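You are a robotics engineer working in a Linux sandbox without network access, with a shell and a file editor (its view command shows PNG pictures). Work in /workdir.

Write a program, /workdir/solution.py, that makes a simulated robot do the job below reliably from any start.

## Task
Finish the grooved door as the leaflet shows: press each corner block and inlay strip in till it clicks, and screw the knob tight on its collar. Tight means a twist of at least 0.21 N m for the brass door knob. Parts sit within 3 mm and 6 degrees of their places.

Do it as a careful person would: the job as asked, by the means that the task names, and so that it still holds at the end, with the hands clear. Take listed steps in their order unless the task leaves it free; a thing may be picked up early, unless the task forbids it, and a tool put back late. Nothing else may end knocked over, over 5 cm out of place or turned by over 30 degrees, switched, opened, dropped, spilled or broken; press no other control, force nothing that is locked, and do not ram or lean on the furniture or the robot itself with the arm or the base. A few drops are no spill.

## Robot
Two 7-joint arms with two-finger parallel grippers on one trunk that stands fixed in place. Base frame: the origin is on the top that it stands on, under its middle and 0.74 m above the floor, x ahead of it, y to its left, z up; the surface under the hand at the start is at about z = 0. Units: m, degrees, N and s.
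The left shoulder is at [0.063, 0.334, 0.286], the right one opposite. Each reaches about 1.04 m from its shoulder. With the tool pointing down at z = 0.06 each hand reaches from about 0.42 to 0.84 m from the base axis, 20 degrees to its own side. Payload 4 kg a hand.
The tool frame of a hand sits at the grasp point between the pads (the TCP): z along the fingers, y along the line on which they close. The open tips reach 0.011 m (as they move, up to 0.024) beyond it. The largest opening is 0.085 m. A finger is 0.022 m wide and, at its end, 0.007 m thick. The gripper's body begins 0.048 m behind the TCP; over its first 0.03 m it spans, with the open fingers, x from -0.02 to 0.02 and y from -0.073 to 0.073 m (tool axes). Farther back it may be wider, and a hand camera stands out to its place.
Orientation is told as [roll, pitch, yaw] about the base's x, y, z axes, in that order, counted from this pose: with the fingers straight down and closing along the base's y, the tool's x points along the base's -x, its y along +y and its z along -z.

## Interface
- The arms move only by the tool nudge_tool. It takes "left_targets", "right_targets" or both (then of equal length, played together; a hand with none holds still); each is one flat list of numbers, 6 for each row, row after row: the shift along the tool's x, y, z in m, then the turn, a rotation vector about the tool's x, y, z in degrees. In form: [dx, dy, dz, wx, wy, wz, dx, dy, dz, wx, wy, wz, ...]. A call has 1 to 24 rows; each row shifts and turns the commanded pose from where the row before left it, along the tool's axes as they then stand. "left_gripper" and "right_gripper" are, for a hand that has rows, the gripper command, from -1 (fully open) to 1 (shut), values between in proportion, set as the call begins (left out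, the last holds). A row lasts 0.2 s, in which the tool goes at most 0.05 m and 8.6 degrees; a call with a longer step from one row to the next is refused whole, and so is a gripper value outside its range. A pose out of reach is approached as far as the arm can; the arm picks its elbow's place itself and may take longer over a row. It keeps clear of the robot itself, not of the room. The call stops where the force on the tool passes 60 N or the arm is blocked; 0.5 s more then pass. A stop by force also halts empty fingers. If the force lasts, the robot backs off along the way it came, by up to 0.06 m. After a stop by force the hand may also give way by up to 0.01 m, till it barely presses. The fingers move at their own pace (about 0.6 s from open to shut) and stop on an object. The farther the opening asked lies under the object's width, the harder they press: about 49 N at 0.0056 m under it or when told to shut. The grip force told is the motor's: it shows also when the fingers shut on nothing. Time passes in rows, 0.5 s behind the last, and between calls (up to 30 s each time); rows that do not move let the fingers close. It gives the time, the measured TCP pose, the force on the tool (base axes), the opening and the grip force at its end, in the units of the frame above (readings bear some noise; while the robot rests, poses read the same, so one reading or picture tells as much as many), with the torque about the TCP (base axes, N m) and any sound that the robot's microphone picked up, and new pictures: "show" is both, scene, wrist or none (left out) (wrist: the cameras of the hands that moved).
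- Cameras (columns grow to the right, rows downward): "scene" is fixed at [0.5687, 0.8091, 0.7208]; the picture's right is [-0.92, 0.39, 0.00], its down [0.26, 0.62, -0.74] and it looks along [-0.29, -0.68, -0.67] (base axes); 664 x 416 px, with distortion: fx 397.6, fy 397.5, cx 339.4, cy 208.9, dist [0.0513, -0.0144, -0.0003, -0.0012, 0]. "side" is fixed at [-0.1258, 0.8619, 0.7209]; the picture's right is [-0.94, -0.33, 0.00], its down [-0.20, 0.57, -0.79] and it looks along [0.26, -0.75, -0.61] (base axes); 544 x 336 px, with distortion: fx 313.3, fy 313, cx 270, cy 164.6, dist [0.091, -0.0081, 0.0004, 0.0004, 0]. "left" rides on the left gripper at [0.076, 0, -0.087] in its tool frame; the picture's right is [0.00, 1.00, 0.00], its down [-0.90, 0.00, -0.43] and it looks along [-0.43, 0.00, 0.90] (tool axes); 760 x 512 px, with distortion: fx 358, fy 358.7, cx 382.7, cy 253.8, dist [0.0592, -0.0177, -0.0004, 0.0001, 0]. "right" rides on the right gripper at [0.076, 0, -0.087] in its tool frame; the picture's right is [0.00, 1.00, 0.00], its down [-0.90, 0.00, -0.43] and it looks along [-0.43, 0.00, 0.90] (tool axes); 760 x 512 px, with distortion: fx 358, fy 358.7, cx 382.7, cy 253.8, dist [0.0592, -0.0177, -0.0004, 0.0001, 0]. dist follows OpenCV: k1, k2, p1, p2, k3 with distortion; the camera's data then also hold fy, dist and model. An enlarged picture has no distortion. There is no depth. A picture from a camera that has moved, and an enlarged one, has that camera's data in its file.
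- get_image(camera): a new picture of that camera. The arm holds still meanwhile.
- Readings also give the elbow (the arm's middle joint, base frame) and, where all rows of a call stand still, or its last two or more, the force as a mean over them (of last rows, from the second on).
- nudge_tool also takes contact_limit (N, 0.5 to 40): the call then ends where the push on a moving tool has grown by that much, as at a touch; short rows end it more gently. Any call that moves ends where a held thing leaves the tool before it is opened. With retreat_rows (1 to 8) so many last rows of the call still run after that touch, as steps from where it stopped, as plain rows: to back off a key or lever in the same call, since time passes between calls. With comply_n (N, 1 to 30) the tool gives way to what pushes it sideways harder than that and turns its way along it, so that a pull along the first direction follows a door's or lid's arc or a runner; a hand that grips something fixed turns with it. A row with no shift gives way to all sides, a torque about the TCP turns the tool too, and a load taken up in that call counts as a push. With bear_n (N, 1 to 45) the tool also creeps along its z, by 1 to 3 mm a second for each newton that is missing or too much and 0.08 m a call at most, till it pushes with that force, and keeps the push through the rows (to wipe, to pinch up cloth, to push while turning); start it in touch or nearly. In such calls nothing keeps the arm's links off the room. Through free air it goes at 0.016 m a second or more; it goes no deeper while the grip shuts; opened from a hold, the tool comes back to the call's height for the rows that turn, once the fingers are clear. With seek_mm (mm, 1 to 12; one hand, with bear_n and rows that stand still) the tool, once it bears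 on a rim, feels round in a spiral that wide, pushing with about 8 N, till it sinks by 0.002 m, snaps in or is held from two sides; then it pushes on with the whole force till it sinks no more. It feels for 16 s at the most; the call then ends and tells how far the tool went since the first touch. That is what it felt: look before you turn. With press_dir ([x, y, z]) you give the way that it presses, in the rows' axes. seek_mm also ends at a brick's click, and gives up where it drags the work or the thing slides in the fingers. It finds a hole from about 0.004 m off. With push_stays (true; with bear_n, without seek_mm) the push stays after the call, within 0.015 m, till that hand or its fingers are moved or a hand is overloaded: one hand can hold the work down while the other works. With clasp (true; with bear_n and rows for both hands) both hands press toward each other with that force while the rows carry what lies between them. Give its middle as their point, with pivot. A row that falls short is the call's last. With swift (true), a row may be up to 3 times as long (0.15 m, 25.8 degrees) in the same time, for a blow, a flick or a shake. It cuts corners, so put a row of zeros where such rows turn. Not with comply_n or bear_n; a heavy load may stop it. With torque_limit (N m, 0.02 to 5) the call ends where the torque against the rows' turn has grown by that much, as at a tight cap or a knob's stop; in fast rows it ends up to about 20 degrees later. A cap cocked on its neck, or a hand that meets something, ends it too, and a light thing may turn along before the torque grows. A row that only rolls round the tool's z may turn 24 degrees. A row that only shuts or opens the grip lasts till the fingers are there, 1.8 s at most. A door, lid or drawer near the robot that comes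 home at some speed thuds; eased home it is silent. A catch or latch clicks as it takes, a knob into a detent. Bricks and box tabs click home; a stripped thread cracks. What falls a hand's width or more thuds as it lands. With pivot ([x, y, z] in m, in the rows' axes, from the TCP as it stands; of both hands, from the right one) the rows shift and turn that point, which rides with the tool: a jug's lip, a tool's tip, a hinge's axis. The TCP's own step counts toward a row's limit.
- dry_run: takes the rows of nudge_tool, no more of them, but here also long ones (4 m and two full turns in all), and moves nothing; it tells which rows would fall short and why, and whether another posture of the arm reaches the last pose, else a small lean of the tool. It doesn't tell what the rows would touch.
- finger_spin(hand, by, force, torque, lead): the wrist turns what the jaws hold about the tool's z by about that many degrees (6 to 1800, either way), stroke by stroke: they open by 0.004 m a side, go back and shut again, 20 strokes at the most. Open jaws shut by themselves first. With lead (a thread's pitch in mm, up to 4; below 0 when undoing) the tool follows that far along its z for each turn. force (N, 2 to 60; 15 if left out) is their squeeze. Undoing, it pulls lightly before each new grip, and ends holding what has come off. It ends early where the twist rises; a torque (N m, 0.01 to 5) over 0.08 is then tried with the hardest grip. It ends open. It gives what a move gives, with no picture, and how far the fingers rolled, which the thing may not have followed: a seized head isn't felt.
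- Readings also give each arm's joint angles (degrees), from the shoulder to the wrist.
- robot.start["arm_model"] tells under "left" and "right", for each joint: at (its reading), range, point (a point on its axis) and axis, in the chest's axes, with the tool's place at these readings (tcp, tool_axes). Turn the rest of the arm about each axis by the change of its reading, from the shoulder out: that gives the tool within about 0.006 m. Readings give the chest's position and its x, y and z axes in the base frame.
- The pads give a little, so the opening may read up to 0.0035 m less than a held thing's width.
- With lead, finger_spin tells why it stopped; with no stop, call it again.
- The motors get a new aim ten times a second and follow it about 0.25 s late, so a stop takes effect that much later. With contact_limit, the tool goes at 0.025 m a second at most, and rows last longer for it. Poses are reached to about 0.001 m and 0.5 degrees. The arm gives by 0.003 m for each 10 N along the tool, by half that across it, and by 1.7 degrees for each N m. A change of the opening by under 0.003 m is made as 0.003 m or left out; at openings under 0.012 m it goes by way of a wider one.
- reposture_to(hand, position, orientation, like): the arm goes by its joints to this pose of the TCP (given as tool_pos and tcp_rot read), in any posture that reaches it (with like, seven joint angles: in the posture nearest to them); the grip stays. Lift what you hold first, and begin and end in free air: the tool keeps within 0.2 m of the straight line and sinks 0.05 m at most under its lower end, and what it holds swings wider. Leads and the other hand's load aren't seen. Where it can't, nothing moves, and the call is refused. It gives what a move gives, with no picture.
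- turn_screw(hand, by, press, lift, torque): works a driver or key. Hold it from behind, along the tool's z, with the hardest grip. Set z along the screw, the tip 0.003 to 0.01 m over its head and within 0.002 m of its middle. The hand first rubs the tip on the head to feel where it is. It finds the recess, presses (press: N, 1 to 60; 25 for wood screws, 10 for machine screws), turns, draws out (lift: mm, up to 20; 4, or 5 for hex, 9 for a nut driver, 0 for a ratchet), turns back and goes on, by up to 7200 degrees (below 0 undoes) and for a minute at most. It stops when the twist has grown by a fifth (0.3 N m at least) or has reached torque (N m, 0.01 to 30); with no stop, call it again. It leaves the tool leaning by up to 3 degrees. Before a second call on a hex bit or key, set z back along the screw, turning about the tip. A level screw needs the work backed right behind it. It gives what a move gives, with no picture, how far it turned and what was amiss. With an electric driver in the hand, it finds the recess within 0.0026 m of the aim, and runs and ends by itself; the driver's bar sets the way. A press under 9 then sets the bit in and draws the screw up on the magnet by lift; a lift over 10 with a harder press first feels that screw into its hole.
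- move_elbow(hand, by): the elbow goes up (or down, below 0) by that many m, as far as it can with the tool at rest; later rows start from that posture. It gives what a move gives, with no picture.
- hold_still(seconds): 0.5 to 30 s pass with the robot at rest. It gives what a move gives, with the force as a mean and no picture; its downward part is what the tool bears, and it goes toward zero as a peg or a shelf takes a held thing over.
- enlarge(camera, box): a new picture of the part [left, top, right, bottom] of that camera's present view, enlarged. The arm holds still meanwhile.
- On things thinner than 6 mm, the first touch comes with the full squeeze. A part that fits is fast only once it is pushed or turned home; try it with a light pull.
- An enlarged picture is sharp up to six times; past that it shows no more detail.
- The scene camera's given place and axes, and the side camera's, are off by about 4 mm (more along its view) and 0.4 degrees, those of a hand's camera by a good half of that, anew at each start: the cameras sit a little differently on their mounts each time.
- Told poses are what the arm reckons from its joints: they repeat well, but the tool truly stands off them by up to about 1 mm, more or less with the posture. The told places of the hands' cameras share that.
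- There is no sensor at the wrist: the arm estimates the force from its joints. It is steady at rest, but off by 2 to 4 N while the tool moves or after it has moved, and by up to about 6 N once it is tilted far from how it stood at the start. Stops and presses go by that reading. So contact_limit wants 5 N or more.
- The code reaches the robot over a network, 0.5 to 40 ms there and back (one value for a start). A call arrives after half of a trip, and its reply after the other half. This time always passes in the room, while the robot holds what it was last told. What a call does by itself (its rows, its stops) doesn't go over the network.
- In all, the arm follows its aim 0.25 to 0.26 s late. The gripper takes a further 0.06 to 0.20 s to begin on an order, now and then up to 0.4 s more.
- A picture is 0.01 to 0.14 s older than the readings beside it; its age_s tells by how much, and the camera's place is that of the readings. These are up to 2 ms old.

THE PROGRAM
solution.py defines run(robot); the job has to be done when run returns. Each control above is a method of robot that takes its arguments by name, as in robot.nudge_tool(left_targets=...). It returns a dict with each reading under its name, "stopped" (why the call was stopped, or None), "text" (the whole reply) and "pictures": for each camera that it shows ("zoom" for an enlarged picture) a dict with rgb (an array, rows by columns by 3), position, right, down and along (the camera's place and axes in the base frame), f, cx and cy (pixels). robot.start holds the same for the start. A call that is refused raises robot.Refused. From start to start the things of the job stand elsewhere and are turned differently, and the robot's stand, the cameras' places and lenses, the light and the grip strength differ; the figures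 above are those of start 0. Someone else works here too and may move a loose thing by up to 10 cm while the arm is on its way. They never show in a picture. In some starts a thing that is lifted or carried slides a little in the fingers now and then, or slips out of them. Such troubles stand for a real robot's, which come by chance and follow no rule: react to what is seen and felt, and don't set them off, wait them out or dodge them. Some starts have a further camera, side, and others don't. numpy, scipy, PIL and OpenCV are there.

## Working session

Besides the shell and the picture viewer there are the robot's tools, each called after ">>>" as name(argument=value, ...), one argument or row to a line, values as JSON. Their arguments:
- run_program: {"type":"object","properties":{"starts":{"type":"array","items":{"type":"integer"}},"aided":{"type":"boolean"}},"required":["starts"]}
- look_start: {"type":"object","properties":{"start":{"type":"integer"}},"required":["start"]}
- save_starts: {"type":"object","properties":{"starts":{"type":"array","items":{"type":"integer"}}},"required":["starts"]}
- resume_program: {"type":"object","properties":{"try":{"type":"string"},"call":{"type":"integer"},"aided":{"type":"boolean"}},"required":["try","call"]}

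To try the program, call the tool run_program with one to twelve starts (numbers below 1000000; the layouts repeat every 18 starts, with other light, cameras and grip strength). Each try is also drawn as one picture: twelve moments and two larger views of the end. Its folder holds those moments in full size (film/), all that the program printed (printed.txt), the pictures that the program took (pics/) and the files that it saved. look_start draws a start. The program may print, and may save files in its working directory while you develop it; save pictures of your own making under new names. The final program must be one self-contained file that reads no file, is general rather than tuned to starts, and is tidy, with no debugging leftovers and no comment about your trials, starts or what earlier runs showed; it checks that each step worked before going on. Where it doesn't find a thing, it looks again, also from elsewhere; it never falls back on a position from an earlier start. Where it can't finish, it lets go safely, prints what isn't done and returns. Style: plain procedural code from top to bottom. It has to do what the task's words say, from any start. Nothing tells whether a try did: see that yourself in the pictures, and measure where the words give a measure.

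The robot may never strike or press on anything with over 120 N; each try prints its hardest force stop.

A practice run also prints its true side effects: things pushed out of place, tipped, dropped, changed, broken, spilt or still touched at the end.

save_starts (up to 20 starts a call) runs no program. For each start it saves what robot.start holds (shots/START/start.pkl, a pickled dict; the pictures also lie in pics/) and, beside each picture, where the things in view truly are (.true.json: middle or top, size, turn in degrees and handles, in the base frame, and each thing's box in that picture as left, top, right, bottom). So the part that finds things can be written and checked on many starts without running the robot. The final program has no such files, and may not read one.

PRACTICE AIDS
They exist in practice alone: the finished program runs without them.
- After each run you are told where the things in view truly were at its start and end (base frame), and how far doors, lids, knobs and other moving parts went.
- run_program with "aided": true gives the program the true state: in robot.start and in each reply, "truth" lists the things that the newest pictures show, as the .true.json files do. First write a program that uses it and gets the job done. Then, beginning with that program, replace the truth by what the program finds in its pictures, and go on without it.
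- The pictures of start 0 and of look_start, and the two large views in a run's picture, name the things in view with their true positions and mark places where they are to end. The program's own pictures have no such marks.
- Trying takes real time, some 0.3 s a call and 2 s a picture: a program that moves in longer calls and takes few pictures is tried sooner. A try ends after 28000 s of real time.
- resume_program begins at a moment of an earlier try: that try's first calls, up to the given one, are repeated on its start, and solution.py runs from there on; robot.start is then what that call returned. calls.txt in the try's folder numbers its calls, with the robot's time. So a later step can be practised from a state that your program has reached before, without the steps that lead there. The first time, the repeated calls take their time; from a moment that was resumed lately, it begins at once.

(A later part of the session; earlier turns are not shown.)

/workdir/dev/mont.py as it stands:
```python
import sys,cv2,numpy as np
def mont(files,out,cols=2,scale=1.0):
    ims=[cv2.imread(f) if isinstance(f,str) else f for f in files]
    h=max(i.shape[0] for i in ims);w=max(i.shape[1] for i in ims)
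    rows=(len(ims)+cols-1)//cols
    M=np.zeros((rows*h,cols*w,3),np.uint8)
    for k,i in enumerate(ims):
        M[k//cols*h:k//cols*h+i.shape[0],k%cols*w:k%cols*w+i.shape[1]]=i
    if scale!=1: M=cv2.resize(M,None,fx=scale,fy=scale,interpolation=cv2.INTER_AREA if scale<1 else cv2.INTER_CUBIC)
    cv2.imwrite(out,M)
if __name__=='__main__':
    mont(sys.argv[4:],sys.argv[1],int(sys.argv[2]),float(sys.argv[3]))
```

```bash
cd /workdir/dev; cat src/00* src/10* src/20*
```

```text
"""Finish the grooved door: corner blocks, inlay strips, collar and knob, in the leaflet's order.

Lengths are in metres, angles in degrees and forces in newtons. A pose is a 4x4 matrix in the base frame.
A part's own frame has its origin in the middle of its underside, z up through its head and x along its length.
"""
from itertools import combinations, product
from types import SimpleNamespace

import cv2
import numpy as np
from numpy.linalg import inv, norm
from scipy.spatial import ConvexHull
from scipy.spatial.transform import Rotation

HANDS = ("left", "right")
OTHER = {"left": "right", "right": "left"}
X, Y, Z = np.eye(3)

# What the robot knows at the moment; run() fills it.
S = SimpleNamespace()


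class Trouble(Exception):
    """A step did not work out; the caller looks again and tries anew."""


# ---------------------------------------------------------------- geometry

def shift(x=0.0, y=0.0, z=0.0):
    pose = np.eye(4)
    pose[:3, 3] = x, y, z
    return pose


def turn(axis, degrees):
    pose = np.eye(4)
    pose[:3, :3] = Rotation.from_rotvec(np.asarray(axis) * degrees, degrees=True).as_matrix()
    return pose


def twist(step):
    """The pose that a shift and a rotation vector lead to."""
    return shift(*step[:3]) @ turn(np.asarray(step[3:]), 1.0)


def step_between(start, end):
    """The shift and rotation vector from one pose to another, in the axes of the first."""
    change = inv(start) @ end
    return np.r_[change[:3, 3], Rotation.from_matrix(change[:3, :3]).as_rotvec(degrees=True)]


def place(pose, points):
    return np.asarray(points) @ pose[:3, :3].T + pose[:3, 3]


def lean(axis):
    """Angle between a direction and straight up."""
    return np.degrees(np.arccos(np.clip(axis[2], -1, 1)))


def heading(axis):
    return np.degrees(np.arctan2(axis[1], axis[0]))


def stack(*levels):
    """Corners of a solid given as rectangles (z, half length, half width)."""
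    return np.array([(sx * hx, sy * hy, z) for z, hx, hy in levels for sx in (-1, 1) for sy in (-1, 1)])


def lathe(*levels, sides=24):
    """Corners of a solid given as circles (z, radius)."""
    angles = np.arange(sides) * 2 * np.pi / sides
    return np.array([(r * np.cos(a), r * np.sin(a), z) for z, r in levels for a in angles])


def box(xs, ys, zs):
    return np.array(list(product(xs, ys, zs)), float)


def solid(corners):
    """The bounding planes of a convex solid, as rows (outward normal, offset)."""
    planes = ConvexHull(corners).equations
    repeated = np.triu(np.abs(planes[:, None] - planes).max(2) < 1e-6, 1).any(0)
    return planes[~repeated]


def moved(pose, solids):
    return [planes @ inv(pose) for planes in solids]


def distance_to(solids, points):
    """Distance from each point to the nearest solid, never too large, and below zero inside."""
    nearest = np.full(points.shape[:-1], np.inf)
    for planes in solids:
        nearest = np.minimum(nearest, (points @ planes[:, :3].T + planes[:, 3]).max(-1))
    return nearest


def hidden(solids, points, eye, margin=0.0):
    """Which points a solid, grown by the margin, hides from the eye."""
    result = np.zeros(len(points), bool)
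    for planes in solids:
        at_point = points @ planes[:, :3].T + planes[:, 3] - margin
        at_eye = planes[:, :3] @ eye + planes[:, 3] - margin
        crossing = at_point / (at_point - at_eye + 1e-12)
        enters = np.where(at_point > 0, np.where(at_eye > 0, 2.0, crossing), 0.0).max(1)
        leaves = np.where((at_point <= 0) & (at_eye > 0), crossing, 1.0).min(1)
        result |= enters < leaves
    return result


def make_shape(*pieces, lines=(), spacing=0.0015, most=12):
    """A thing made of convex pieces and of lines on upward faces, with sample points along its edges."""
    solids = [solid(corners) for corners in pieces]
    edges = [(np.array(a, float), np.array(b, float), Z, Z) for a, b in lines]
    for corners, planes in zip(pieces, solids):
        touching = np.abs(corners @ planes[:, :3].T + planes[:, 3]) < 1e-7
        for i, j in combinations(range(len(planes)), 2):
            ends = corners[touching[:, i] & touching[:, j]]
            if len(ends) == 2:
                edges.append((ends[0], ends[1], planes[i, :3], planes[j, :3]))
    samples = []
    for a, b, face, next_face in edges:
        count = int(np.clip(norm(b - a) / spacing, 1, most))
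        if 0.9 < face @ next_face < 0.9999:
            count = min(count, 3)
        samples += [(a + (b - a) * (k + 0.5) / count, (b - a) / norm(b - a), face, next_face) for k in range(count)]
    points, tangents, faces, next_faces = np.array(samples).transpose(1, 0, 2)
    bend = (faces * next_faces).sum(1)
    corners = np.vstack(pieces) if pieces else points
    return SimpleNamespace(solids=solids, points=points, tangents=tangents, faces=faces, next_faces=next_faces,
                           smooth=(bend > 0.9) & (bend < 0.9999), corners=corners,
                           middle=(corners.min(0) + corners.max(0)) / 2)


def rectangle(x, y, z, hx, hy):
    corners = [(x - hx, y - hy, z), (x + hx, y - hy, z), (x + hx, y + hy, z), (x - hx, y + hy, z)]
    return list(zip(corners, corners[1:] + corners[:1]))


def circle(z, radius):
    corners = lathe((z, radius), sides=12)
    return list(zip(corners, np.roll(corners, 1, 0)))


# ---------------------------------------------------------------- the things of the job

TENON = 0.006
HEAD_TOP = 0.016
DOOR_TOP = 0.018
BOARD_TOP = 0.012
STUD_TOP = 0.036
STRIP_LENGTH = {"long strip": 0.215, "short strip": 0.111, "brass strip": 0.150}


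def inlay_shape(hx, hy, tenon_x, tenon_y):
    """A chamfered head on a chamfered tenon or tongue."""
    head = stack((TENON, hx, hy), (0.014, hx, hy), (HEAD_TOP, hx - 0.002, hy - 0.002))
    tenon = stack((0, tenon_x - 0.0015, tenon_y - 0.0015), (0.0015, tenon_x, tenon_y), (TENON, tenon_x, tenon_y))
    return make_shape(head, tenon)


SHAPES = {kind: inlay_shape(length / 2, 0.006, length / 2 - 0.002, 0.0025) for kind, length in STRIP_LENGTH.items()}
SHAPES["block"] = inlay_shape(0.012, 0.012, 0.005, 0.005)
SHAPES["collar"] = make_shape(lathe((0, 0.017), (0.008, 0.017)), lines=circle(0.008, 0.0034))
SHAPES["knob"] = make_shape(lathe((0.016, 0.015), (0.026, 0.015), (0.030, 0.011)), lathe((0, 0.008), (0.016, 0.008)))

# Where the parts belong, in the leaflet's order, in the door's frame (on the table under its middle, stud towards -y).
SEATS = ([("block", shift(x, y, DOOR_TOP - TENON)) for y in (-0.12, 0.12) for x in (0.068, -0.068)]
         + [("long strip", shift(x, 0, DOOR_TOP - TENON) @ turn(Z, 90)) for x in (0.068, -0.068)]
         + [("short strip", shift(0, y, DOOR_TOP - TENON)) for y in (-0.12, 0.12)]
         + [("brass strip", shift(0, 0, DOOR_TOP - TENON) @ turn(Z, 90)),
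            ("collar", shift(0, -0.16, DOOR_TOP)), ("knob", shift(0, -0.16, DOOR_TOP + 0.008))])

DOOR = make_shape(lines=sum(
    [rectangle(0, 0, DOOR_TOP, 0.108, 0.19), rectangle(0, 0, DOOR_TOP, 0.0027, 0.0732)]
    + [rectangle(x, y, DOOR_TOP, 0.0052, 0.0052) for x in (-0.068, 0.068) for y in (-0.12, 0.12)]
    + [rectangle(x, 0, DOOR_TOP, 0.0027, 0.1057) for x in (-0.068, 0.068)]
    + [rectangle(0, y, DOOR_TOP, 0.0537, 0.0027) for y in (-0.12, 0.12)], []), spacing=0.003, most=30)
DOOR_SLAB = solid(stack((0, 0.108, 0.19), (DOOR_TOP, 0.108, 0.19)))
CLEATS = [solid(stack((0, 0.124, 0.058), (0.014, 0.124, 0.058))), solid(stack((0, 0.041, 0.206), (0.014, 0.041, 0.206)))]
STUD = solid(lathe((DOOR_TOP, 0.0033), (STUD_TOP, 0.0033), sides=8) + [0, -0.16, 0])
TABLE_X, TABLE_Y = (-0.38, 0.42), (-0.625, 0.625)
TABLE_TOP = np.array([[0, 0, 1.0, 0]])
WALLS = [np.array([[-1.0, 0, 0, TABLE_X[1] + 0.01]]), np.array([[0, 1.0, 0, -TABLE_Y[0] + 0.01]])]

BOARDS = {"short board": make_shape(stack((0, 0.1275, 0.0525), (BOARD_TOP, 0.1275, 0.0525)), spacing=0.005, most=30),
          "long board": make_shape(stack((0, 0.115, 0.065), (BOARD_TOP, 0.115, 0.065)), spacing=0.005, most=30)}

# The leaflet leans back from its lower edge; its frame lies under the middle of that edge.
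LEAFLET_FACE = np.array([(0, -0.21, 0.003), (0, 0.21, 0.003), (0.185, 0.21, 0.265), (0.185, -0.21, 0.265)])
LEAFLET = make_shape(lines=list(zip(LEAFLET_FACE, np.roll(LEAFLET_FACE, 1, 0))), spacing=0.005, most=40)
LEAFLET_BODY = solid(np.vstack([LEAFLET_FACE, LEAFLET_FACE * [1, 1, 0], LEAFLET_FACE[2:] + [0.008, 0, 0]]))

# The camera mast between the arms, in the base frame.
MAST = [solid(lathe((0, 0.053), (0.085, 0.053), sides=12)),
        solid(box((-0.12, 0.079), (-0.028, 0.028), (0.075, 0.105))),
        solid(np.vstack([lathe((0.1, 0.022), sides=8), lathe((0.74, 0.028), sides=8) + [-0.165, 0, 0]])),
        solid(box((-0.2, -0.03), (-0.06, 0.06), (0.72, 0.95)))]

PAD_HALF_WIDTH = 0.011
PAD_LENGTH = 0.0375
WIDEST = 0.0852
CAMERA_MOUNT = shift(0.076, 0, -0.087) @ turn(Y, -25.5) @ turn(Z, 90)


def tip_depth(opening):
    """How far the finger tips reach beyond the TCP."""
    return np.sqrt(0.0575 ** 2 - (opening / 2 - 0.0055) ** 2) - 0.033


def finger_pieces(opening):
    """Corners of both fingers' pads, then of their backs and links, and of the palm, in the tool frame."""
    a, tip = opening / 2, tip_depth(opening)
    pad = box((-PAD_HALF_WIDTH, PAD_HALF_WIDTH), (a, a + 0.007), (tip - PAD_LENGTH, tip))
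    back = [(0.009, a + 0.007, tip - 0.004), (0.009, a + 0.013, tip - 0.009), (0.009, a + 0.016, tip - 0.04),
            (0.009, a + 0.007, tip - 0.04)]
    link = [(0.0135, a, tip - 0.039), (0.0135, a + 0.028, tip - 0.036), (0.0135, a + 0.035, tip - 0.045),
            (0.02, a, tip - 0.062), (0.02, 0.065 + a / 4, -0.064), (0.02, 0.005, -0.09), (0.02, 0.05 + a / 2, -0.095)]
    finger = [pad] + [np.vstack([piece, np.array(piece) * [-1, 1, 1]]) for piece in (back, link)]
    return [piece * [1, side, 1] for piece in finger for side in (1, -1)] + [box((-0.02, 0.02), (-0.04, 0.04), (-0.1, -0.046))]
```

```bash
cd /workdir/dev; cat src/30* src/40*
```

```text
# ---------------------------------------------------------------- the arms: reach and clearance

DOWN = turn(Y, 180)
SWIVELS = np.arange(-75, 76, 15.0)
TRAVEL_FLOOR = np.array([[0, 0, 1.0, -0.04]])

# Spheres round the links, as (joint, next joint, share of the way, radius), and round the hand, as (x, y, z, radius).
LINK_SPHERES = np.array([(0, 1, s, 0.05) for s in (-1.0, -0.6, -0.2, 0.2, 0.6, 1.0)]
                        + [(1, 3, s, 0.052) for s in np.linspace(0.12, 1, 8)]
                        + [(3, 5, s, 0.047) for s in np.linspace(0.17, 1, 6)]
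                        + [(5, 6, s, 0.044) for s in (0.25, 0.5, 0.75, 1.0)])
TRUNK_SPHERES = 12
HAND_SPHERES = np.array([(0, 0, -0.118, 0.042), (0.083, 0, -0.097, 0.025), (-0.04, 0, -0.1, 0.028),
                         (0.058, -0.025, -0.151, 0.028), (0.058, 0.025, -0.151, 0.028),
                         (0, -0.047, -0.07, 0.028), (0, 0, -0.072, 0.029), (0, 0.047, -0.07, 0.028)])


def read_arm(start, hand):
    """The arm with all joints at zero, where it stands straight up and its axes are z and y in turn."""
    model = start["arm_model"][hand]
    points = np.array(model["point"] + [model["tcp"]]) + start["chest position"]
    axes = np.vstack([model["axis"], model["tool_axes"]])
    for joint, angle in enumerate(model["at"]):
        back = turn(axes[joint] / norm(axes[joint]), -angle)
        points[joint + 1:] = place(back, points[joint + 1:] - points[joint]) + points[joint]
        axes[joint + 1:] = place(back, axes[joint + 1:])
    limits = np.array(model["range"], float) + np.outer([5, 5, 5, 2, 5, 4, 8], [1, -1])
    limits[[3, 5], 0] = 14, 12
    return SimpleNamespace(points=points, signs=np.round(axes[:7].sum(1)), tool=np.round(axes[7:].T), limits=limits)


def spin(axis, radians):
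    return Rotation.from_rotvec(np.outer(np.nan_to_num(radians), axis)).as_matrix()


def forward(hand, joints):
    """The joints' places and the tool's pose for each row of joint angles."""
    arm = S.arms[hand]
    angles = np.radians(np.atleast_2d(joints)) * arm.signs
    points, axes = [np.tile(arm.points[0], (len(angles), 1))], np.eye(3)
    for joint in range(7):
        axes = axes @ spin(Y if joint % 2 else Z, angles[:, joint])
        points.append(points[-1] + axes @ (arm.points[joint + 1] - arm.points[joint]))
    tools = np.tile(np.eye(4), (len(angles), 1, 1))
    tools[:, :3, :3], tools[:, :3, 3] = axes @ arm.tool, points[-1]
    return np.stack(points, 1), tools


def inverse(hand, pose):
    """Joint angles with the elbow up for each swivel of the third joint; NaN where that is out of reach."""
    arm = S.arms[hand]
    points = arm.points
    upper, fore, wrist_to_tool = np.diff(points[[1, 3, 5, 7], 2])
    out, back = np.diff(points[[0, 2, 5], 1])
    wrist = pose[:3, 3] - wrist_to_tool * pose[:3, 2] - [*points[0, :2], points[1, 2]]
    a3 = np.radians(SWIVELS) * arm.signs[2]
    cosine, sine = 2 * upper * fore, 2 * out * fore * np.sin(a3)
    rest = wrist @ wrist - out ** 2 - back ** 2 - upper ** 2 - fore ** 2 - 2 * out * back * np.cos(a3)
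    with np.errstate(invalid="ignore"):
        a4 = np.arctan2(sine, cosine) + np.arccos(rest / np.hypot(cosine, sine))
        ahead = fore * np.sin(a4) * np.cos(a3) - back * np.sin(a3)
        aside = out + fore * np.sin(a4) * np.sin(a3) + back * np.cos(a3)
        radial = np.sqrt(wrist[0] ** 2 + wrist[1] ** 2 - aside ** 2)
    a2 = np.arctan2(radial, wrist[2]) - np.arctan2(ahead, upper + fore * np.cos(a4))
    a1 = np.arctan2(wrist[1], wrist[0]) - np.arctan2(aside, radial)
    left = (spin(Z, a1) @ spin(Y, a2) @ spin(Z, a3) @ spin(Y, a4)).transpose(0, 2, 1) @ pose[:3, :3] @ arm.tool.T
    a5, a7 = np.arctan2(left[:, 1, 2], left[:, 0, 2]), np.arctan2(left[:, 2, 1], -left[:, 2, 0])
    a6 = np.arccos(np.clip(left[:, 2, 2], -1, 1))
    joints = (np.degrees(np.stack([a1, a2, a3, a4, a5, a6, a7], 1)) * arm.signs + 180) % 360 - 180
    joints[~((joints >= arm.limits[:, 0]) & (joints <= arm.limits[:, 1])).all(1)] = np.nan
    return joints


def spheres(hand, joints, extra=np.zeros((0, 4))):
    """Centres and radii of the spheres round an arm, its hand, and extra spheres in the tool frame."""
    points, tools = forward(hand, joints)
    first, second = LINK_SPHERES[:, :2].astype(int).T
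    links = points[:, first] + (points[:, second] - points[:, first]) * LINK_SPHERES[:, 2:3]
    local = np.vstack([HAND_SPHERES, extra])
    carried = local[:, :3] @ tools[:, :3, :3].transpose(0, 2, 1) + tools[:, None, :3, 3]
    return np.concatenate([links, carried], 1), np.r_[LINK_SPHERES[:, 3], local[:, 3]]


def finger_spheres(opening, load=None):
    """Spheres round the fingers and the part that they hold."""
    a, tip = opening / 2, tip_depth(opening)
    result = [(0, side * (a + out), tip - back, radius) for side in (-1, 1)
              for out, back, radius in ((0.004, 0.008, 0.014), (0.006, 0.027, 0.015), (0.016, 0.048, 0.022))]
    if load:
        half = STRIP_LENGTH.get(load.kind, 0) / 2
        along = SHAPES[load.kind].middle + np.outer(np.linspace(-half, half, 1 + int(half / 0.011)), X)
        result += [(*point, 0.011 if half else 0.02) for point in place(load.grip, along)]
    return np.array(result)


def finger_points(opening):
    """Points on the fingers' outsides, in the tool frame, for close work."""
    profile = [(0, 0), (0, 0.004), (0, 0.009), (0, 0.015), (0.0035, 0), (0.0068, 0), (0.0075, 0.004), (0.0125, 0.009),
               (0.0135, 0.015), (0.0145, 0.023), (0.016, 0.033), (0.028, 0.036), (0.035, 0.045)]
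    return np.array([(x * (PAD_HALF_WIDTH if out < 0.008 or back > 0.035 else 0.009), side * (opening / 2 + out),
                      tip_depth(opening) - back) for x in np.linspace(-1, 1, 7) for out, back in profile for side in (-1, 1)])


def tall_things():
    return MAST + S.leaflet + moved(S.door, WALLS)


def low_things(but=None):
    solids = [TABLE_TOP] + moved(S.door, [DOOR_SLAB, STUD] + CLEATS)
    for board in S.boards:
        solids += moved(board.pose, BOARDS[board.kind].solids)
    for part in S.loose + S.seated:
        if part is not but:
            solids += moved(part.pose, SHAPES[part.kind].solids)
    return solids


def arm_solids(hand):
    """Rough solids round an arm, for telling what it hides from a camera."""
    points = forward(hand, joints_of(hand))[0][0]
    ends = [points[0] * [1, 1, 0], points[1], points[3], points[5], points[6]]
    ball = lathe((-0.055, 0.03), (-0.02, 0.06), (0.02, 0.06), (0.055, 0.03), sides=6)
    hand_box = place(tool_pose(hand), box((-0.055, 0.1), (-0.075, 0.075), (-0.17, 0.03)))
    return [solid(np.vstack([a + ball, b + ball])) for a, b in zip(ends, ends[1:])] + [solid(hand_box)]


def clearance(hand, joints, extra=np.zeros((0, 4)), floor=TABLE_TOP, other_joints=None):
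    """For each row of joint angles, the least gap between the arm and tall things, the floor, itself and the other arm."""
    centres, radii = spheres(hand, joints, extra)
    other = OTHER[hand]
    if other_joints is None:
        theirs, their_radii = spheres(other, joints_of(other), finger_spheres(opening_of(other), S.load[other]))
    else:
        theirs, their_radii = spheres(other, other_joints)
    gaps = distance_to(tall_things() + [floor], centres[:, 6:]) - radii[6:]
    between = norm(centres[:, 6:, None] - theirs, axis=-1) - radii[6:, None] - their_radii
    outer = len(LINK_SPHERES) - 4
    within = (norm(centres[:, outer:, None] - centres[:, None, :TRUNK_SPHERES], axis=-1)
              - radii[outer:, None] - radii[:TRUNK_SPHERES])
    return np.minimum(gaps.min(1), np.minimum(between.min((1, 2)), within.min((1, 2))))


def best_posture(hand, poses, extra=np.zeros((0, 4)), floor=TABLE_TOP, alone=False):
    """The easiest posture that carries the tool through all the poses, with its cost; None if there is none.

    With alone, the other arm is taken to be parked.
    """
    joints = np.array([inverse(hand, pose) for pose in poses])
    usable = (np.abs(np.diff(joints, axis=0, prepend=joints[:1])) < 90).all((0, 2))
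    if not usable.any():
        return None
    joints = joints[:, usable]
    parked = S.parking[OTHER[hand]] if alone else None
    gap = clearance(hand, joints.reshape(-1, 7), extra, floor, parked).reshape(len(poses), -1).min(0)
    limits = S.arms[hand].limits
    room = np.minimum(joints - limits[:, 0], limits[:, 1] - joints).min(0)
    cost = (np.maximum(0, 1 - room / [20, 20, 20, 8, 20, 15, 20]).sum(1) + (joints[0, :, 2] / 60) ** 2
            + 2 * np.maximum(0, 1 - gap / 0.03) + np.abs(joints[0] - joints_of(hand)).max(1) / 250)
    cost[gap < 0.008] = np.inf
    best = cost.argmin()
    return SimpleNamespace(joints=joints[0, best], cost=cost[best]) if np.isfinite(cost[best]) else None


def joint_line(start, end, degrees=2.5):
    return np.linspace(start, end, 2 + int(np.abs(end - start).max() / degrees))


def plan_route(hand, goal):
    """Postures to go through, by straight lines in the joints, that keep the arm and its load clear of everything."""
    start = joints_of(hand)
    extra = finger_spheres(opening_of(hand), S.load[hand])
    end_gaps = clearance(hand, np.array([start, goal]), extra, TRAVEL_FLOOR) - 0.003
    end_places = forward(hand, np.array([start, goal]))[0][:, -1]

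    def is_clear(a, b):
        line = joint_line(a, b)
        from_ends = norm(forward(hand, line)[0][:, -1:] - end_places, axis=-1)
        needed = np.minimum(0.025, (end_gaps + 0.15 * from_ends).min(1))
        return (clearance(hand, line, extra, TRAVEL_FLOOR) >= needed).all()

    if is_clear(start, goal):
        return [goal]
    random = np.random.default_rng(0)
    limits = S.arms[hand].limits
    routes, from_start, to_goal = [], [], []
    for attempt in range(500):
        noise = random.normal(size=7) * [1, 1, 0.2, 1, 0.5, 0.7, 1] * min(45, 8 + attempt / 5)
        via = np.clip(start + (goal - start) * random.random() + noise, *limits.T)
        if clearance(hand, via, extra, TRAVEL_FLOOR)[0] < 0.025:
            continue
        leaves, arrives = is_clear(start, via), is_clear(via, goal)
        if leaves and arrives:
            routes.append([via, goal])
        elif leaves:
            from_start.append(via)
            routes += [[via, later, goal] for later in to_goal[-3:] if is_clear(via, later)]
        elif arrives:
            to_goal.append(via)
            routes += [[earlier, via, goal] for earlier in from_start[-3:] if is_clear(earlier, via)]
        if len(routes) >= 6:
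            break
    if not routes:
        raise Trouble("no clear way for the %s arm" % hand)
    return min(routes, key=lambda route: np.abs(np.diff([start] + route, axis=0)).sum())


# ---------------------------------------------------------------- moving

def tool_pose(hand):
    pose = shift(*S.reading[hand + "_tool_pos"])
    pose[:3, :3] = Rotation.from_euler("xyz", S.reading[hand + "_tcp_rot"], degrees=True).as_matrix()
    return pose @ DOWN


def joints_of(hand):
    return np.array(S.reading[hand + "_joint angles"], float)


def opening_of(hand):
    return float(np.clip(S.reading[hand + "_grip_width"], 0, WIDEST))


def force_on(hand):
    return np.array(S.reading[hand + "_force"], float)


def command(control, **arguments):
    """Runs one of the robot's controls, keeps its readings and counts the snaps heard."""
    try:
        S.reading = getattr(S.robot, control)(**arguments)
    except S.robot.Refused as refusal:
        raise Trouble("%s was refused: %s" % (control, refusal))
    S.snaps += sum(line.count("snap") for line in S.reading["text"].splitlines() if line.startswith("heard"))
    return S.reading


def nudge(hand, rows, **options):
    """Plays rows of steps; tells whether a stop ended them."""
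    for first in range(0, len(rows), 24):
        flat = [float(value) for row in rows[first:first + 24] for value in row]
        if command("nudge_tool", **{hand + "_targets": flat}, **options)["stopped"]:
            return True
    return False


def rows_through(hand, poses, stride=0.048):
    """Rows that take the tool from where it is through the poses, in straight lines."""
    rows, at = [], tool_pose(hand)
    for pose in poses:
        step = step_between(at, pose)
        count = max(1, int(np.ceil(max(norm(step[:3]) / stride, norm(step[3:]) / 8.4))))
        rows += [step_between(twist(step * k / count), twist(step * (k + 1) / count)) for k in range(count)]
        at = pose
    return rows


def is_at(hand, pose, distance, angle):
    error = step_between(tool_pose(hand), pose)
    return norm(error[:3]) <= distance and norm(error[3:]) <= angle


def move(hand, pose, stride=0.03, **options):
    """A straight move that must not be stopped."""
    if nudge(hand, rows_through(hand, [pose], stride), **options):
        raise Trouble("the %s hand was stopped: %s" % (hand, S.reading["stopped"]))


def move_exactly(hand, pose, distance=0.0007, angle=0.4):
    for _ in range(4):
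        if is_at(hand, pose, distance, angle):
            return
        move(hand, pose)
    if not is_at(hand, pose, 0.004, 2):
        raise Trouble("the %s hand did not get to its place" % hand)


def set_opening(hand, opening):
    """Opens or shuts the fingers, and waits until they rest."""
    for _ in range(3):
        before = opening_of(hand)
        nudge(hand, [np.zeros(6)], **{hand + "_gripper": float(np.clip(1 - 2 * opening / WIDEST, -1, 1))})
        if abs(opening_of(hand) - opening) < 0.0015 or abs(opening_of(hand) - before) < 0.0003:
            return


def take_posture(hand, joints):
    pose = forward(hand, joints)[1][0]
    angles = Rotation.from_matrix((pose @ DOWN)[:3, :3]).as_euler("xyz", degrees=True)
    reading = command("reposture_to", hand=hand, position=pose[:3, 3].tolist(), orientation=angles.tolist(),
                      like=joints.tolist())
    if reading["stopped"]:
        raise Trouble("the %s hand was stopped: %s" % (hand, reading["stopped"]))


def travel(hand, goal):
    """Takes the arm through free air to a posture."""
    poses, start = [], joints_of(hand)
    for joints in plan_route(hand, goal):
        fine = forward(hand, np.linspace(start, joints, 13))[1]
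        steps = np.array([step_between(a, b) for a, b in zip(fine, fine[1:])])
        count = int(np.ceil(12 * max(norm(steps[:, :3], axis=1).max() / 0.044, norm(steps[:, 3:], axis=1).max() / 7.8)))
        poses += list(forward(hand, np.linspace(start, joints, max(count, 1) + 1))[1][1:])
        start = joints
    if nudge(hand, rows_through(hand, poses)):
        raise Trouble("the %s hand was stopped: %s" % (hand, S.reading["stopped"]))
    if np.abs(joints_of(hand) - goal).max() > 30 or not is_at(hand, poses[-1], 0.008, 3):
        take_posture(hand, goal)


def find_parking(hand):
    """A posture well out to the arm's own side."""
    outwards = 1 if hand == "left" else -1
    for bearing, height in product((60, 45, 30, 15, 0, -15), (0.2, 0.34)):
        pose = shift(*S.arms[hand].points[0, :2], height) @ turn(Z, outwards * bearing) @ shift(0.3) @ turn(Z, 180) @ DOWN
        joints = inverse(hand, pose)[len(SWIVELS) // 2]
        centres, radii = spheres(hand, joints, finger_spheres(WIDEST))
        if np.isfinite(joints).all() and (distance_to(tall_things(), centres[0]) - radii).min() > 0.03:
            return joints
    return joints_of(hand)


def park(hand):
    if not is_at(hand, forward(hand, S.parking[hand])[1][0], 0.02, 10):
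        travel(hand, S.parking[hand])


def go_alone(hand, posture):
    """Takes an arm to a posture, with the other one out of its way."""
    park(OTHER[hand])
    travel(hand, posture.joints)
```

```bash
cd /workdir/dev; cat src/50* src/55* hooks.py off.py exp_survey.py
```

```text
# ---------------------------------------------------------------- pictures and fitting shapes to them

def make_view(picture, hand=None):
    """A picture with its camera's pose, ready for measuring."""
    camera = np.eye(4)
    camera[:3] = np.column_stack([picture[key] for key in ("right", "down", "along", "position")])
    camera[:3, :3] = Rotation.from_matrix(camera[:3, :3]).as_matrix()
    rgb = np.asarray(picture["rgb"], np.float32)
    view = SimpleNamespace(rgb=rgb, tone=cv2.GaussianBlur(np.log(rgb + 30), (0, 0), 0.8), camera=camera, hand=hand,
                           focal=np.array([picture["f"], picture.get("fy", picture["f"])]),
                           centre=np.array([picture["cx"], picture["cy"]]) - 0.5,
                           distortion=np.array(picture.get("dist", np.zeros(5)), float), blockers=[])
    if hand:
        view.tool = tool_pose(hand)
        view.camera = view.tool @ S.mount[hand]
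        view.blockers = moved(view.tool, [solid(piece) for piece in finger_pieces(opening_of(hand))])
    view.eye = view.camera[:3, 3]
    return view


def project(view, points):
    """Pixels and depths of points."""
    local = (points - view.eye) @ view.camera[:3, :3]
    depth = np.maximum(local[..., 2], 1e-3)
    x, y = np.clip(local[..., 0] / depth, -2, 2), np.clip(local[..., 1] / depth, -2, 2)
    k1, k2, p1, p2, _ = view.distortion
    r2 = np.minimum(x * x + y * y, 2.5)
    radial = 1 + k1 * r2 + k2 * r2 * r2
    bent = np.stack([x * radial + 2 * p1 * x * y + p2 * (r2 + 2 * x * x),
                     y * radial + 2 * p2 * x * y + p1 * (r2 + 2 * y * y)], -1)
    return bent * view.focal + view.centre, depth


def in_picture(view, pixels, border=3):
    return ((pixels > border) & (pixels < np.array(view.rgb.shape[1::-1]) - 1 - border)).all(-1)


def sample(image, pixels):
    flat = pixels.reshape(len(pixels), -1, 2).astype(np.float32)
    values = cv2.remap(image, flat, None, cv2.INTER_LINEAR, borderMode=cv2.BORDER_REPLICATE)
    return values.reshape(pixels.shape[:-1] + image.shape[2:])


def visible_edges(shape, pose, view, blockers):
    """Points and directions of the shape's edges that the view can show."""
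    eye = place(inv(pose), view.eye)
    sight = eye - shape.points
    front, next_front = (shape.faces * sight).sum(1) > 0, (shape.next_faces * sight).sum(1) > 0
    points = place(pose, shape.points)
    keep = np.where(shape.smooth, front != next_front, front | next_front) & in_picture(view, project(view, points)[0])
    keep[keep] = ~hidden(shape.solids, shape.points[keep], eye, -5e-5)
    keep[keep] = ~hidden(blockers, points[keep], view.eye, 3e-4)
    return points[keep], shape.tangents[keep] @ pose[:3, :3].T


def nearby_edges(view, points, tangents, reach, count=6):
    """Searches across each model edge for edges in the picture.

    Gives the direction of the search in space, the offsets and strengths of what was found, and a pixel's size.
    """
    pixels, depth = project(view, points)
    along = project(view, points + 1e-4 * tangents)[0] - pixels
    along /= norm(along, axis=1, keepdims=True) + 1e-12
    across = along[:, ::-1] * [-1, 1]
    pixel_size = depth / view.focal[0]
    span = int(np.clip(reach / np.median(pixel_size), 4, 70))
    grid = (pixels[:, None, None] + np.arange(-span, span + 1)[:, None, None] * across[:, None, None]
            + np.array([-3, -1.5, 0, 1.5, 3])[:, None] * along[:, None, None])
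    tones = sample(view.tone, grid)
    profile = tones.mean(2)
    slope = norm(profile[:, 2:] - profile[:, :-2], axis=-1) / 2
    slant = norm(tones[:, 1:-1, -1] - tones[:, 1:-1, 0], axis=-1) / 6
    before, peak, after = slope[:, :-2], slope[:, 1:-1], slope[:, 2:]
    sharpness = np.where((peak > before) & (peak >= after), np.maximum(peak - slant[:, 1:-1], 0), 0)
    offsets = np.arange(2 - span, span - 1) + np.clip((before - after) / (2 * (before - 2 * peak + after) - 1e-9), -1, 1)
    best = np.argsort(-sharpness, 1)[:, :count]
    pad = ((0, 0), (0, count - best.shape[1]))
    sharpness = np.pad(np.take_along_axis(sharpness, best, 1), pad)
    offsets = np.pad(np.take_along_axis(offsets, best, 1), pad) * pixel_size[:, None]
    slope_of_ray = (((pixels - view.centre) / view.focal) * across).sum(1)
    direction = np.c_[across, -slope_of_ray] @ view.camera[:3, :3].T
    return direction, offsets, sharpness ** 2 / (sharpness ** 2 + 0.018 ** 2), pixel_size


def fit(shape, pose, views, spread, blurs, axes=None, blockers=()):
    """Moves a shape until its edges lie on edges in the views.

    spread holds the first guess's uncertainty in shifts along and turns about the axes; blurs are the stages'
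    tolerances, from coarse to fine. The result tells the pose, which share of the visible edges was found, and a
    score that grows with what was found and falls with what was missed.
    """
    axes = np.eye(3) if axes is None else axes[:3, :3]
    spread = np.maximum(np.r_[spread[:3], np.radians(spread[3:])], 1e-7)
    total = np.zeros(6)
    random = np.random.default_rng(0)
    for blur in blurs:
        middle = place(pose, shape.middle)
        found = []
        for view in views:
            points, tangents = visible_edges(shape, pose, view, view.blockers + list(blockers))
            if len(points):
                direction, *rest = nearby_edges(view, points, tangents, 5 * blur)
                found.append((np.c_[direction @ axes, np.cross(points - middle, direction) @ axes], *rest))
        if sum(len(each[0]) for each in found) < 8:
            return SimpleNamespace(pose=pose, share=0.0, score=0.0, count=0)
        lever, offsets, strength, pixel_size = (np.concatenate(each) for each in zip(*found))
        width = np.maximum(blur, 0.7 * pixel_size)[:, None]

        def closeness(expected):
            return strength * np.exp(-0.5 * ((offsets - expected[..., None]) / width) ** 2)

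        trials = random.normal(size=(150, 6)) * np.minimum(spread, 2 * blur / (np.abs(lever).max(0) + 1e-9))
        trials[0] = 0
        merit = closeness(trials @ lever.T).max(-1).sum(1) - (((trials + total) / spread) ** 2).sum(1)
        step = trials[merit.argmax()]
        for _ in range(5):
            weights = closeness(lever @ step) ** 2
            aim = (weights * offsets).sum(1) / (weights.sum(1) + 1e-9)
            trust = np.sqrt(weights.max(1)) / width[:, 0] ** 2
            step = np.linalg.solve(lever.T @ (lever * trust[:, None]) + np.diag(2 / spread ** 2),
                                   lever.T @ (trust * aim) - 2 * total / spread ** 2)
        total += step
        pose = shift(*(middle + axes @ step[:3])) @ turn(axes @ np.degrees(step[3:]), 1.0) @ shift(*-middle) @ pose
    support = closeness(lever @ step).max(-1)
    return SimpleNamespace(pose=pose, share=support.mean(), score=(support - 0.3).sum(), count=len(support))


def plan_picture(view, xs, ys, height, blockers=()):
    """The view redrawn from above on a level grid, and where that drawing is valid."""
    points = np.stack(np.broadcast_arrays(xs[None], ys[:, None], height), -1)
    pixels = project(view, points)[0]
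    coarse = points[::4, ::4]
    covered = hidden(view.blockers + list(blockers), coarse.reshape(-1, 3), view.eye, 0.003).reshape(coarse.shape[:2])
    covered = cv2.dilate(covered.astype(np.uint8), np.ones((2, 2))).repeat(4, 0).repeat(4, 1)[:len(ys), :len(xs)]
    return sample(view.rgb, pixels), in_picture(view, pixels) & (covered == 0)


# ---------------------------------------------------------------- looking

def look(hand, points=None, margin=0.012):
    """A picture from a hand; enlarged round the points if any are given."""
    if points is None:
        view = make_view(S.robot.get_image(camera=hand)["pictures"][hand], hand)
    else:
        lens = S.lens[hand]
        lens.camera = tool_pose(hand) @ S.mount[hand]
        lens.eye = lens.camera[:3, 3]
        pixels, depth = project(lens, points)
        size = np.array(lens.rgb.shape[1::-1], float)
        border = margin * lens.focal[0] / np.median(depth)
        low, high = np.clip(pixels.min(0) - border, 0, size), np.clip(pixels.max(0) + border, 0, size)
        half = size / 2 * np.clip(((high - low) / size).max(), 0.2, 1)
        if half[0] > 0.4 * size[0]:
            return look(hand)
        middle = np.clip((low + high) / 2, half, size - half)
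        corners = [int(value) for value in np.r_[middle - half, middle + half]]
        view = make_view(S.robot.enlarge(camera=hand, box=corners)["pictures"]["zoom"], hand)
    view.blockers += arm_solids(hand)[:2] + arm_solids(OTHER[hand])[:4] + MAST
    return view


def calibrate_camera(hand):
    """Finds where the camera really sits on the hand from how it sees the open fingers."""
    a, tip = opening_of(hand) / 2, tip_depth(opening_of(hand))
    outline = [(side * x, z) for side in (-1, 1) for x, z in ((0.0109, tip - 0.0372), (0.0109, tip - 0.0021), (0.0088, tip))]
    pads = make_shape(*[np.array([(x, side * y, z) for x, z in outline for y in ys])
                        for side in (-1, 1) for ys in ((a, a + 0.0015), (a + 0.0015, a + 0.0066))])
    view = look(hand)
    view.blockers = []
    result = max((fit(pads, view.tool @ shift(0, 0, z), [view], [0.003] * 3 + [0.01] * 3, [0.002, 0.001, 5e-4, 2e-4, 1e-4],
                      view.tool) for z in (-0.004, 0, 0.004)), key=lambda each: each.score)
    if result.share > 0.45:
        S.mount[hand] = inv(result.pose) @ view.camera
    return result.share > 0.45


def camera_pose(hand, eye, yaw, pitch):
    """The tool pose that puts the camera at the eye; the pitch tips the camera's view back towards straight down."""
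    axes = turn(Z, yaw) @ turn(Y, pitch) @ DOWN
    return shift(*(eye - place(axes, S.mount[hand][:3, 3]))) @ axes


def look_at(target, distance, yaws, slants=(20, 5, 35)):
    """Brings a camera to where it sees the target from about that far, with the easiest of the given turns."""
    choices = []
    for hand, (rank, yaw), slant, pitch in product(HANDS, enumerate(yaws), slants, (0, 20)):
        eye = target + place(turn(Z, yaw) @ turn(Y, -slant), [0, 0, distance])
        if not -2 < slant + pitch < 42 or hidden(S.leaflet + MAST, target[None] + 0.01 * Z, eye, 0.005)[0]:
            continue
        posture = best_posture(hand, [camera_pose(hand, eye, yaw, pitch)], finger_spheres(opening_of(hand)), TRAVEL_FLOOR, True)
        if posture and not S.load[hand]:
            choices.append((posture.cost + 0.3 * (rank // 2) + 0.02 * abs(slant - slants[0]), hand, posture))
    if not choices:
        raise Trouble("no camera can get a view of the place")
    _, hand, posture = min(choices, key=lambda choice: choice[0])
    go_alone(hand, posture)
    return hand


def table_cells():
    xs, ys = (np.arange(low + 0.04, high - 0.03, 0.025) for low, high in (TABLE_X, TABLE_Y))
    cells = place(S.door, box(xs, ys, [0.01]))
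    trunks = [arm_solids(hand)[0] for hand in HANDS]
    return cells[distance_to(S.leaflet + MAST + trunks, cells) > 0.015]


def plan_survey(cells, weights, height, random):
    """Postures from which the hands' cameras together see the cells from above, the most useful first."""
    fingers = [solid(piece) for piece in finger_pieces(WIDEST)]
    trunks = [arm_solids(hand)[0] for hand in HANDS]
    choices = []
    for _ in range(260):
        eye = cells[random.choice(len(cells), p=weights / weights.sum())] + [*random.normal(0, 0.04, 2), height]
        hand = "left" if eye[1] > S.door[1, 3] / 2 else "right"
        pose = camera_pose(hand, eye, random.uniform(0, 360), random.choice([5, 15]))
        posture = best_posture(hand, [pose], finger_spheres(WIDEST), TRAVEL_FLOOR, True)
        if posture and posture.cost < 2.5:
            lens = S.lens[hand]
            lens.camera, lens.eye = pose @ S.mount[hand], eye
            seen = in_picture(lens, project(lens, cells)[0], 25) & (norm(cells - eye, axis=1) < 1.3 * height)
            seen[seen] = ~hidden(moved(pose, fingers), cells[seen], eye, 0.005)
            seen[seen] = ~hidden(S.leaflet + MAST + trunks, cells[seen], eye, 0.01)
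            choices.append((hand, posture, seen))
    plan, wanted = [], weights.copy()
    while choices and len(plan) < 14:
        hand, posture, seen = max(choices, key=lambda choice: wanted @ choice[2] / (4 + choice[1].cost))
        if wanted @ seen < 0.012 * weights.sum():
            break
        plan.append((hand, posture))
        wanted[seen] *= 0.05
    return plan




# ================= dev hooks (never in the final file) =================
import pickle, time, traceback
np.set_printoptions(precision=4, suppress=True, linewidth=200)
MM = np.array([1e3, 1e3, 1e3, 1, 1, 1])
DBG = SimpleNamespace(n=0, truth={}, tag='')
def log(*a): print('[%.0f]' % S.reading['t'], *a, flush=True)
def notes(r=None):
    r = r or S.reading
    return [l[:160] for l in r['text'].split('\n') if not l.startswith(('t:', 'left_', 'right_', 'chest', 'stops so')) and 'joints allow' not in l]
def st(h, tag=''):
    r = S.reading; log(tag, r[h+'_tool_pos'], r[h+'_tcp_rot'], 'F', r[h+'_force'], 'Tz', r[h+'_ft_torque'][2], 'w', r[h+'_grip_width'], notes())
_make_view = make_view
def make_view(picture, hand=None):
    v = _make_view(picture, hand)
    DBG.n += 1; v.n = DBG.n
    d = dict(picture); d['rgb'] = cv2.imencode('.png', np.asarray(picture['rgb'])[..., ::-1])[1]
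    keep = {k: getattr(S, k, None) for k in ('door', 'mount', 'leaflet', 'boards', 'loose', 'seated', 'load', 'arms')}
    pickle.dump(dict(picture=d, hand=hand, reading={k: x for k, x in S.reading.items() if k != 'pictures'}, S=keep, tag=DBG.tag, truth=DBG.truth), open('v%03d.pkl' % DBG.n, 'wb'))
    return v
class Spy:
    def __init__(s, robot): s.r = robot; s.start = robot.start; s.Refused = robot.Refused
    def __getattr__(s, name):
        def call(**k):
            out = getattr(s.r, name)(**k)
            if 'truth' in out and out.get('pictures'): DBG.truth = out['truth']
            if name not in ('get_image', 'enlarge', 'dry_run'):
                n = notes(out)
                if n: print('   [%.0f] %s: %s' % (out['t'], name, n), flush=True)
            return out
        return call
_take_posture = take_posture
def take_posture(hand, joints):
    log('reposture', hand, joints_of(hand), '->', joints.round()); _take_posture(hand, joints)
"""offline helpers: load the source parts and saved pictures"""
import glob,pickle,json,os,sys,time
for f in sorted(glob.glob('/workdir/dev/src/*.py')): exec(compile(open(f).read(),f,'exec'),globals())
np.set_printoptions(precision=4,suppress=True,linewidth=170)
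sys.path.insert(0,'/workdir/dev')
from mont import mont
def L(f): return pickle.load(open(f,'rb'))
if 'tool_pose' not in globals():
    def tool_pose(h):
        T=shift(*S.reading[h+'_tool_pos']); T[:3,:3]=Rotation.from_euler('xyz',S.reading[h+'_tcp_rot'],degrees=True).as_matrix()@np.diag([-1.,1,-1]); return T
    def opening_of(h): return S.reading[h+'_grip_width']
S.mount={h:CAMERA_MOUNT for h in HANDS}
def draw(view,items,scale=1,crop=None,blockers=()):
    im=np.ascontiguousarray(view.rgb[...,::-1]).astype(np.uint8); im=cv2.resize(im,None,fx=scale,fy=scale,interpolation=cv2.INTER_CUBIC)
    for k,(shape,pose) in enumerate(items):
        pts,_=visible_edges(shape,pose,view,view.blockers+list(blockers))
        for u,v in (project(view,pts)[0]+0.5)*scale-0.5: cv2.circle(im,(int(u*16),int(v*16)),20,[(0,0,255),(0,255,0),(255,0,0),(255,0,255)][k%4],-1,cv2.LINE_AA,4)
    if crop is not None: im=im[int(crop[1]*scale):int(crop[3]*scale),int(crop[0]*scale):int(crop[2]*scale)]
    return im
def truth_pose(t):
    return shift(*t['centre'])
def run(robot):
    robot=Spy(robot); start=robot.start
    S.robot,S.reading,S.snaps=robot,start,0
    S.arms={h:read_arm(start,h) for h in HANDS}; S.mount={h:CAMERA_MOUNT for h in HANDS}; S.load={h:None for h in HANDS}
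    S.boards,S.loose,S.seated=[],[],[]
    T=start['truth']; DBG.truth=T
    d=[t for t in T if 'laminate' in t['name']]
    S.door=shift(*d[0]['centre'][:2],0) if d else shift(0.23,-0.25,0)
    l=[t for t in T if 'leaflet' in t['name']][0]
    S.leaflet=moved(shift(*l['centre'][:2],0)@turn(Z,l['yaw']+90)@shift(-0.0965),[LEAFLET_BODY])
    S.lens={h:make_view(start['pictures'][h],h) for h in HANDS}
    S.parking={h:find_parking(h) for h in HANDS}
    for h in HANDS:
        DBG.tag='calib'; log(h,calibrate_camera(h),step_between(CAMERA_MOUNT,S.mount[h])*MM,S.parking[h])
        if joints_of(h)[1]<-20: take_posture(h,S.parking[h])
    cells=table_cells(); t0=time.time()
    plan=plan_survey(cells,np.ones(len(cells)),0.4,np.random.default_rng(0)); log('plan',len(plan),time.time()-t0)
    for h,p in sorted(plan,key=lambda e:(e[0],e[1].joints[6])):
        go_alone(h,p); DBG.tag='survey'; look(h); log(h,p.joints.round(),(joints_of(h)-p.joints).round())
    for t in T:
        if any(k in t['name'] for k in('leaflet','door','board')) and 'knob' not in t['name']: continue
        c=np.array(t['centre']); half=max(t['size'])/2
        yaw=t['yaw']+(90 if t['size'][0]>0.1 else 0)
        yaws=[yaw,yaw+180,yaw+30,yaw+210,yaw-30,yaw+150,yaw+90,yaw-90] if half>0.03 else list(range(0,360,45))
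        try:
            h=look_at(c,0.21,yaws); a=np.radians(yaw+90)
            pts=c+np.outer([-half,half],[np.cos(a),np.sin(a),0])
            DBG.tag=('close',t); look(h,pts,0.025); log('close',t['name'],h,joints_of(h))
        except Trouble as e: log('trouble',t['name'],e)
```

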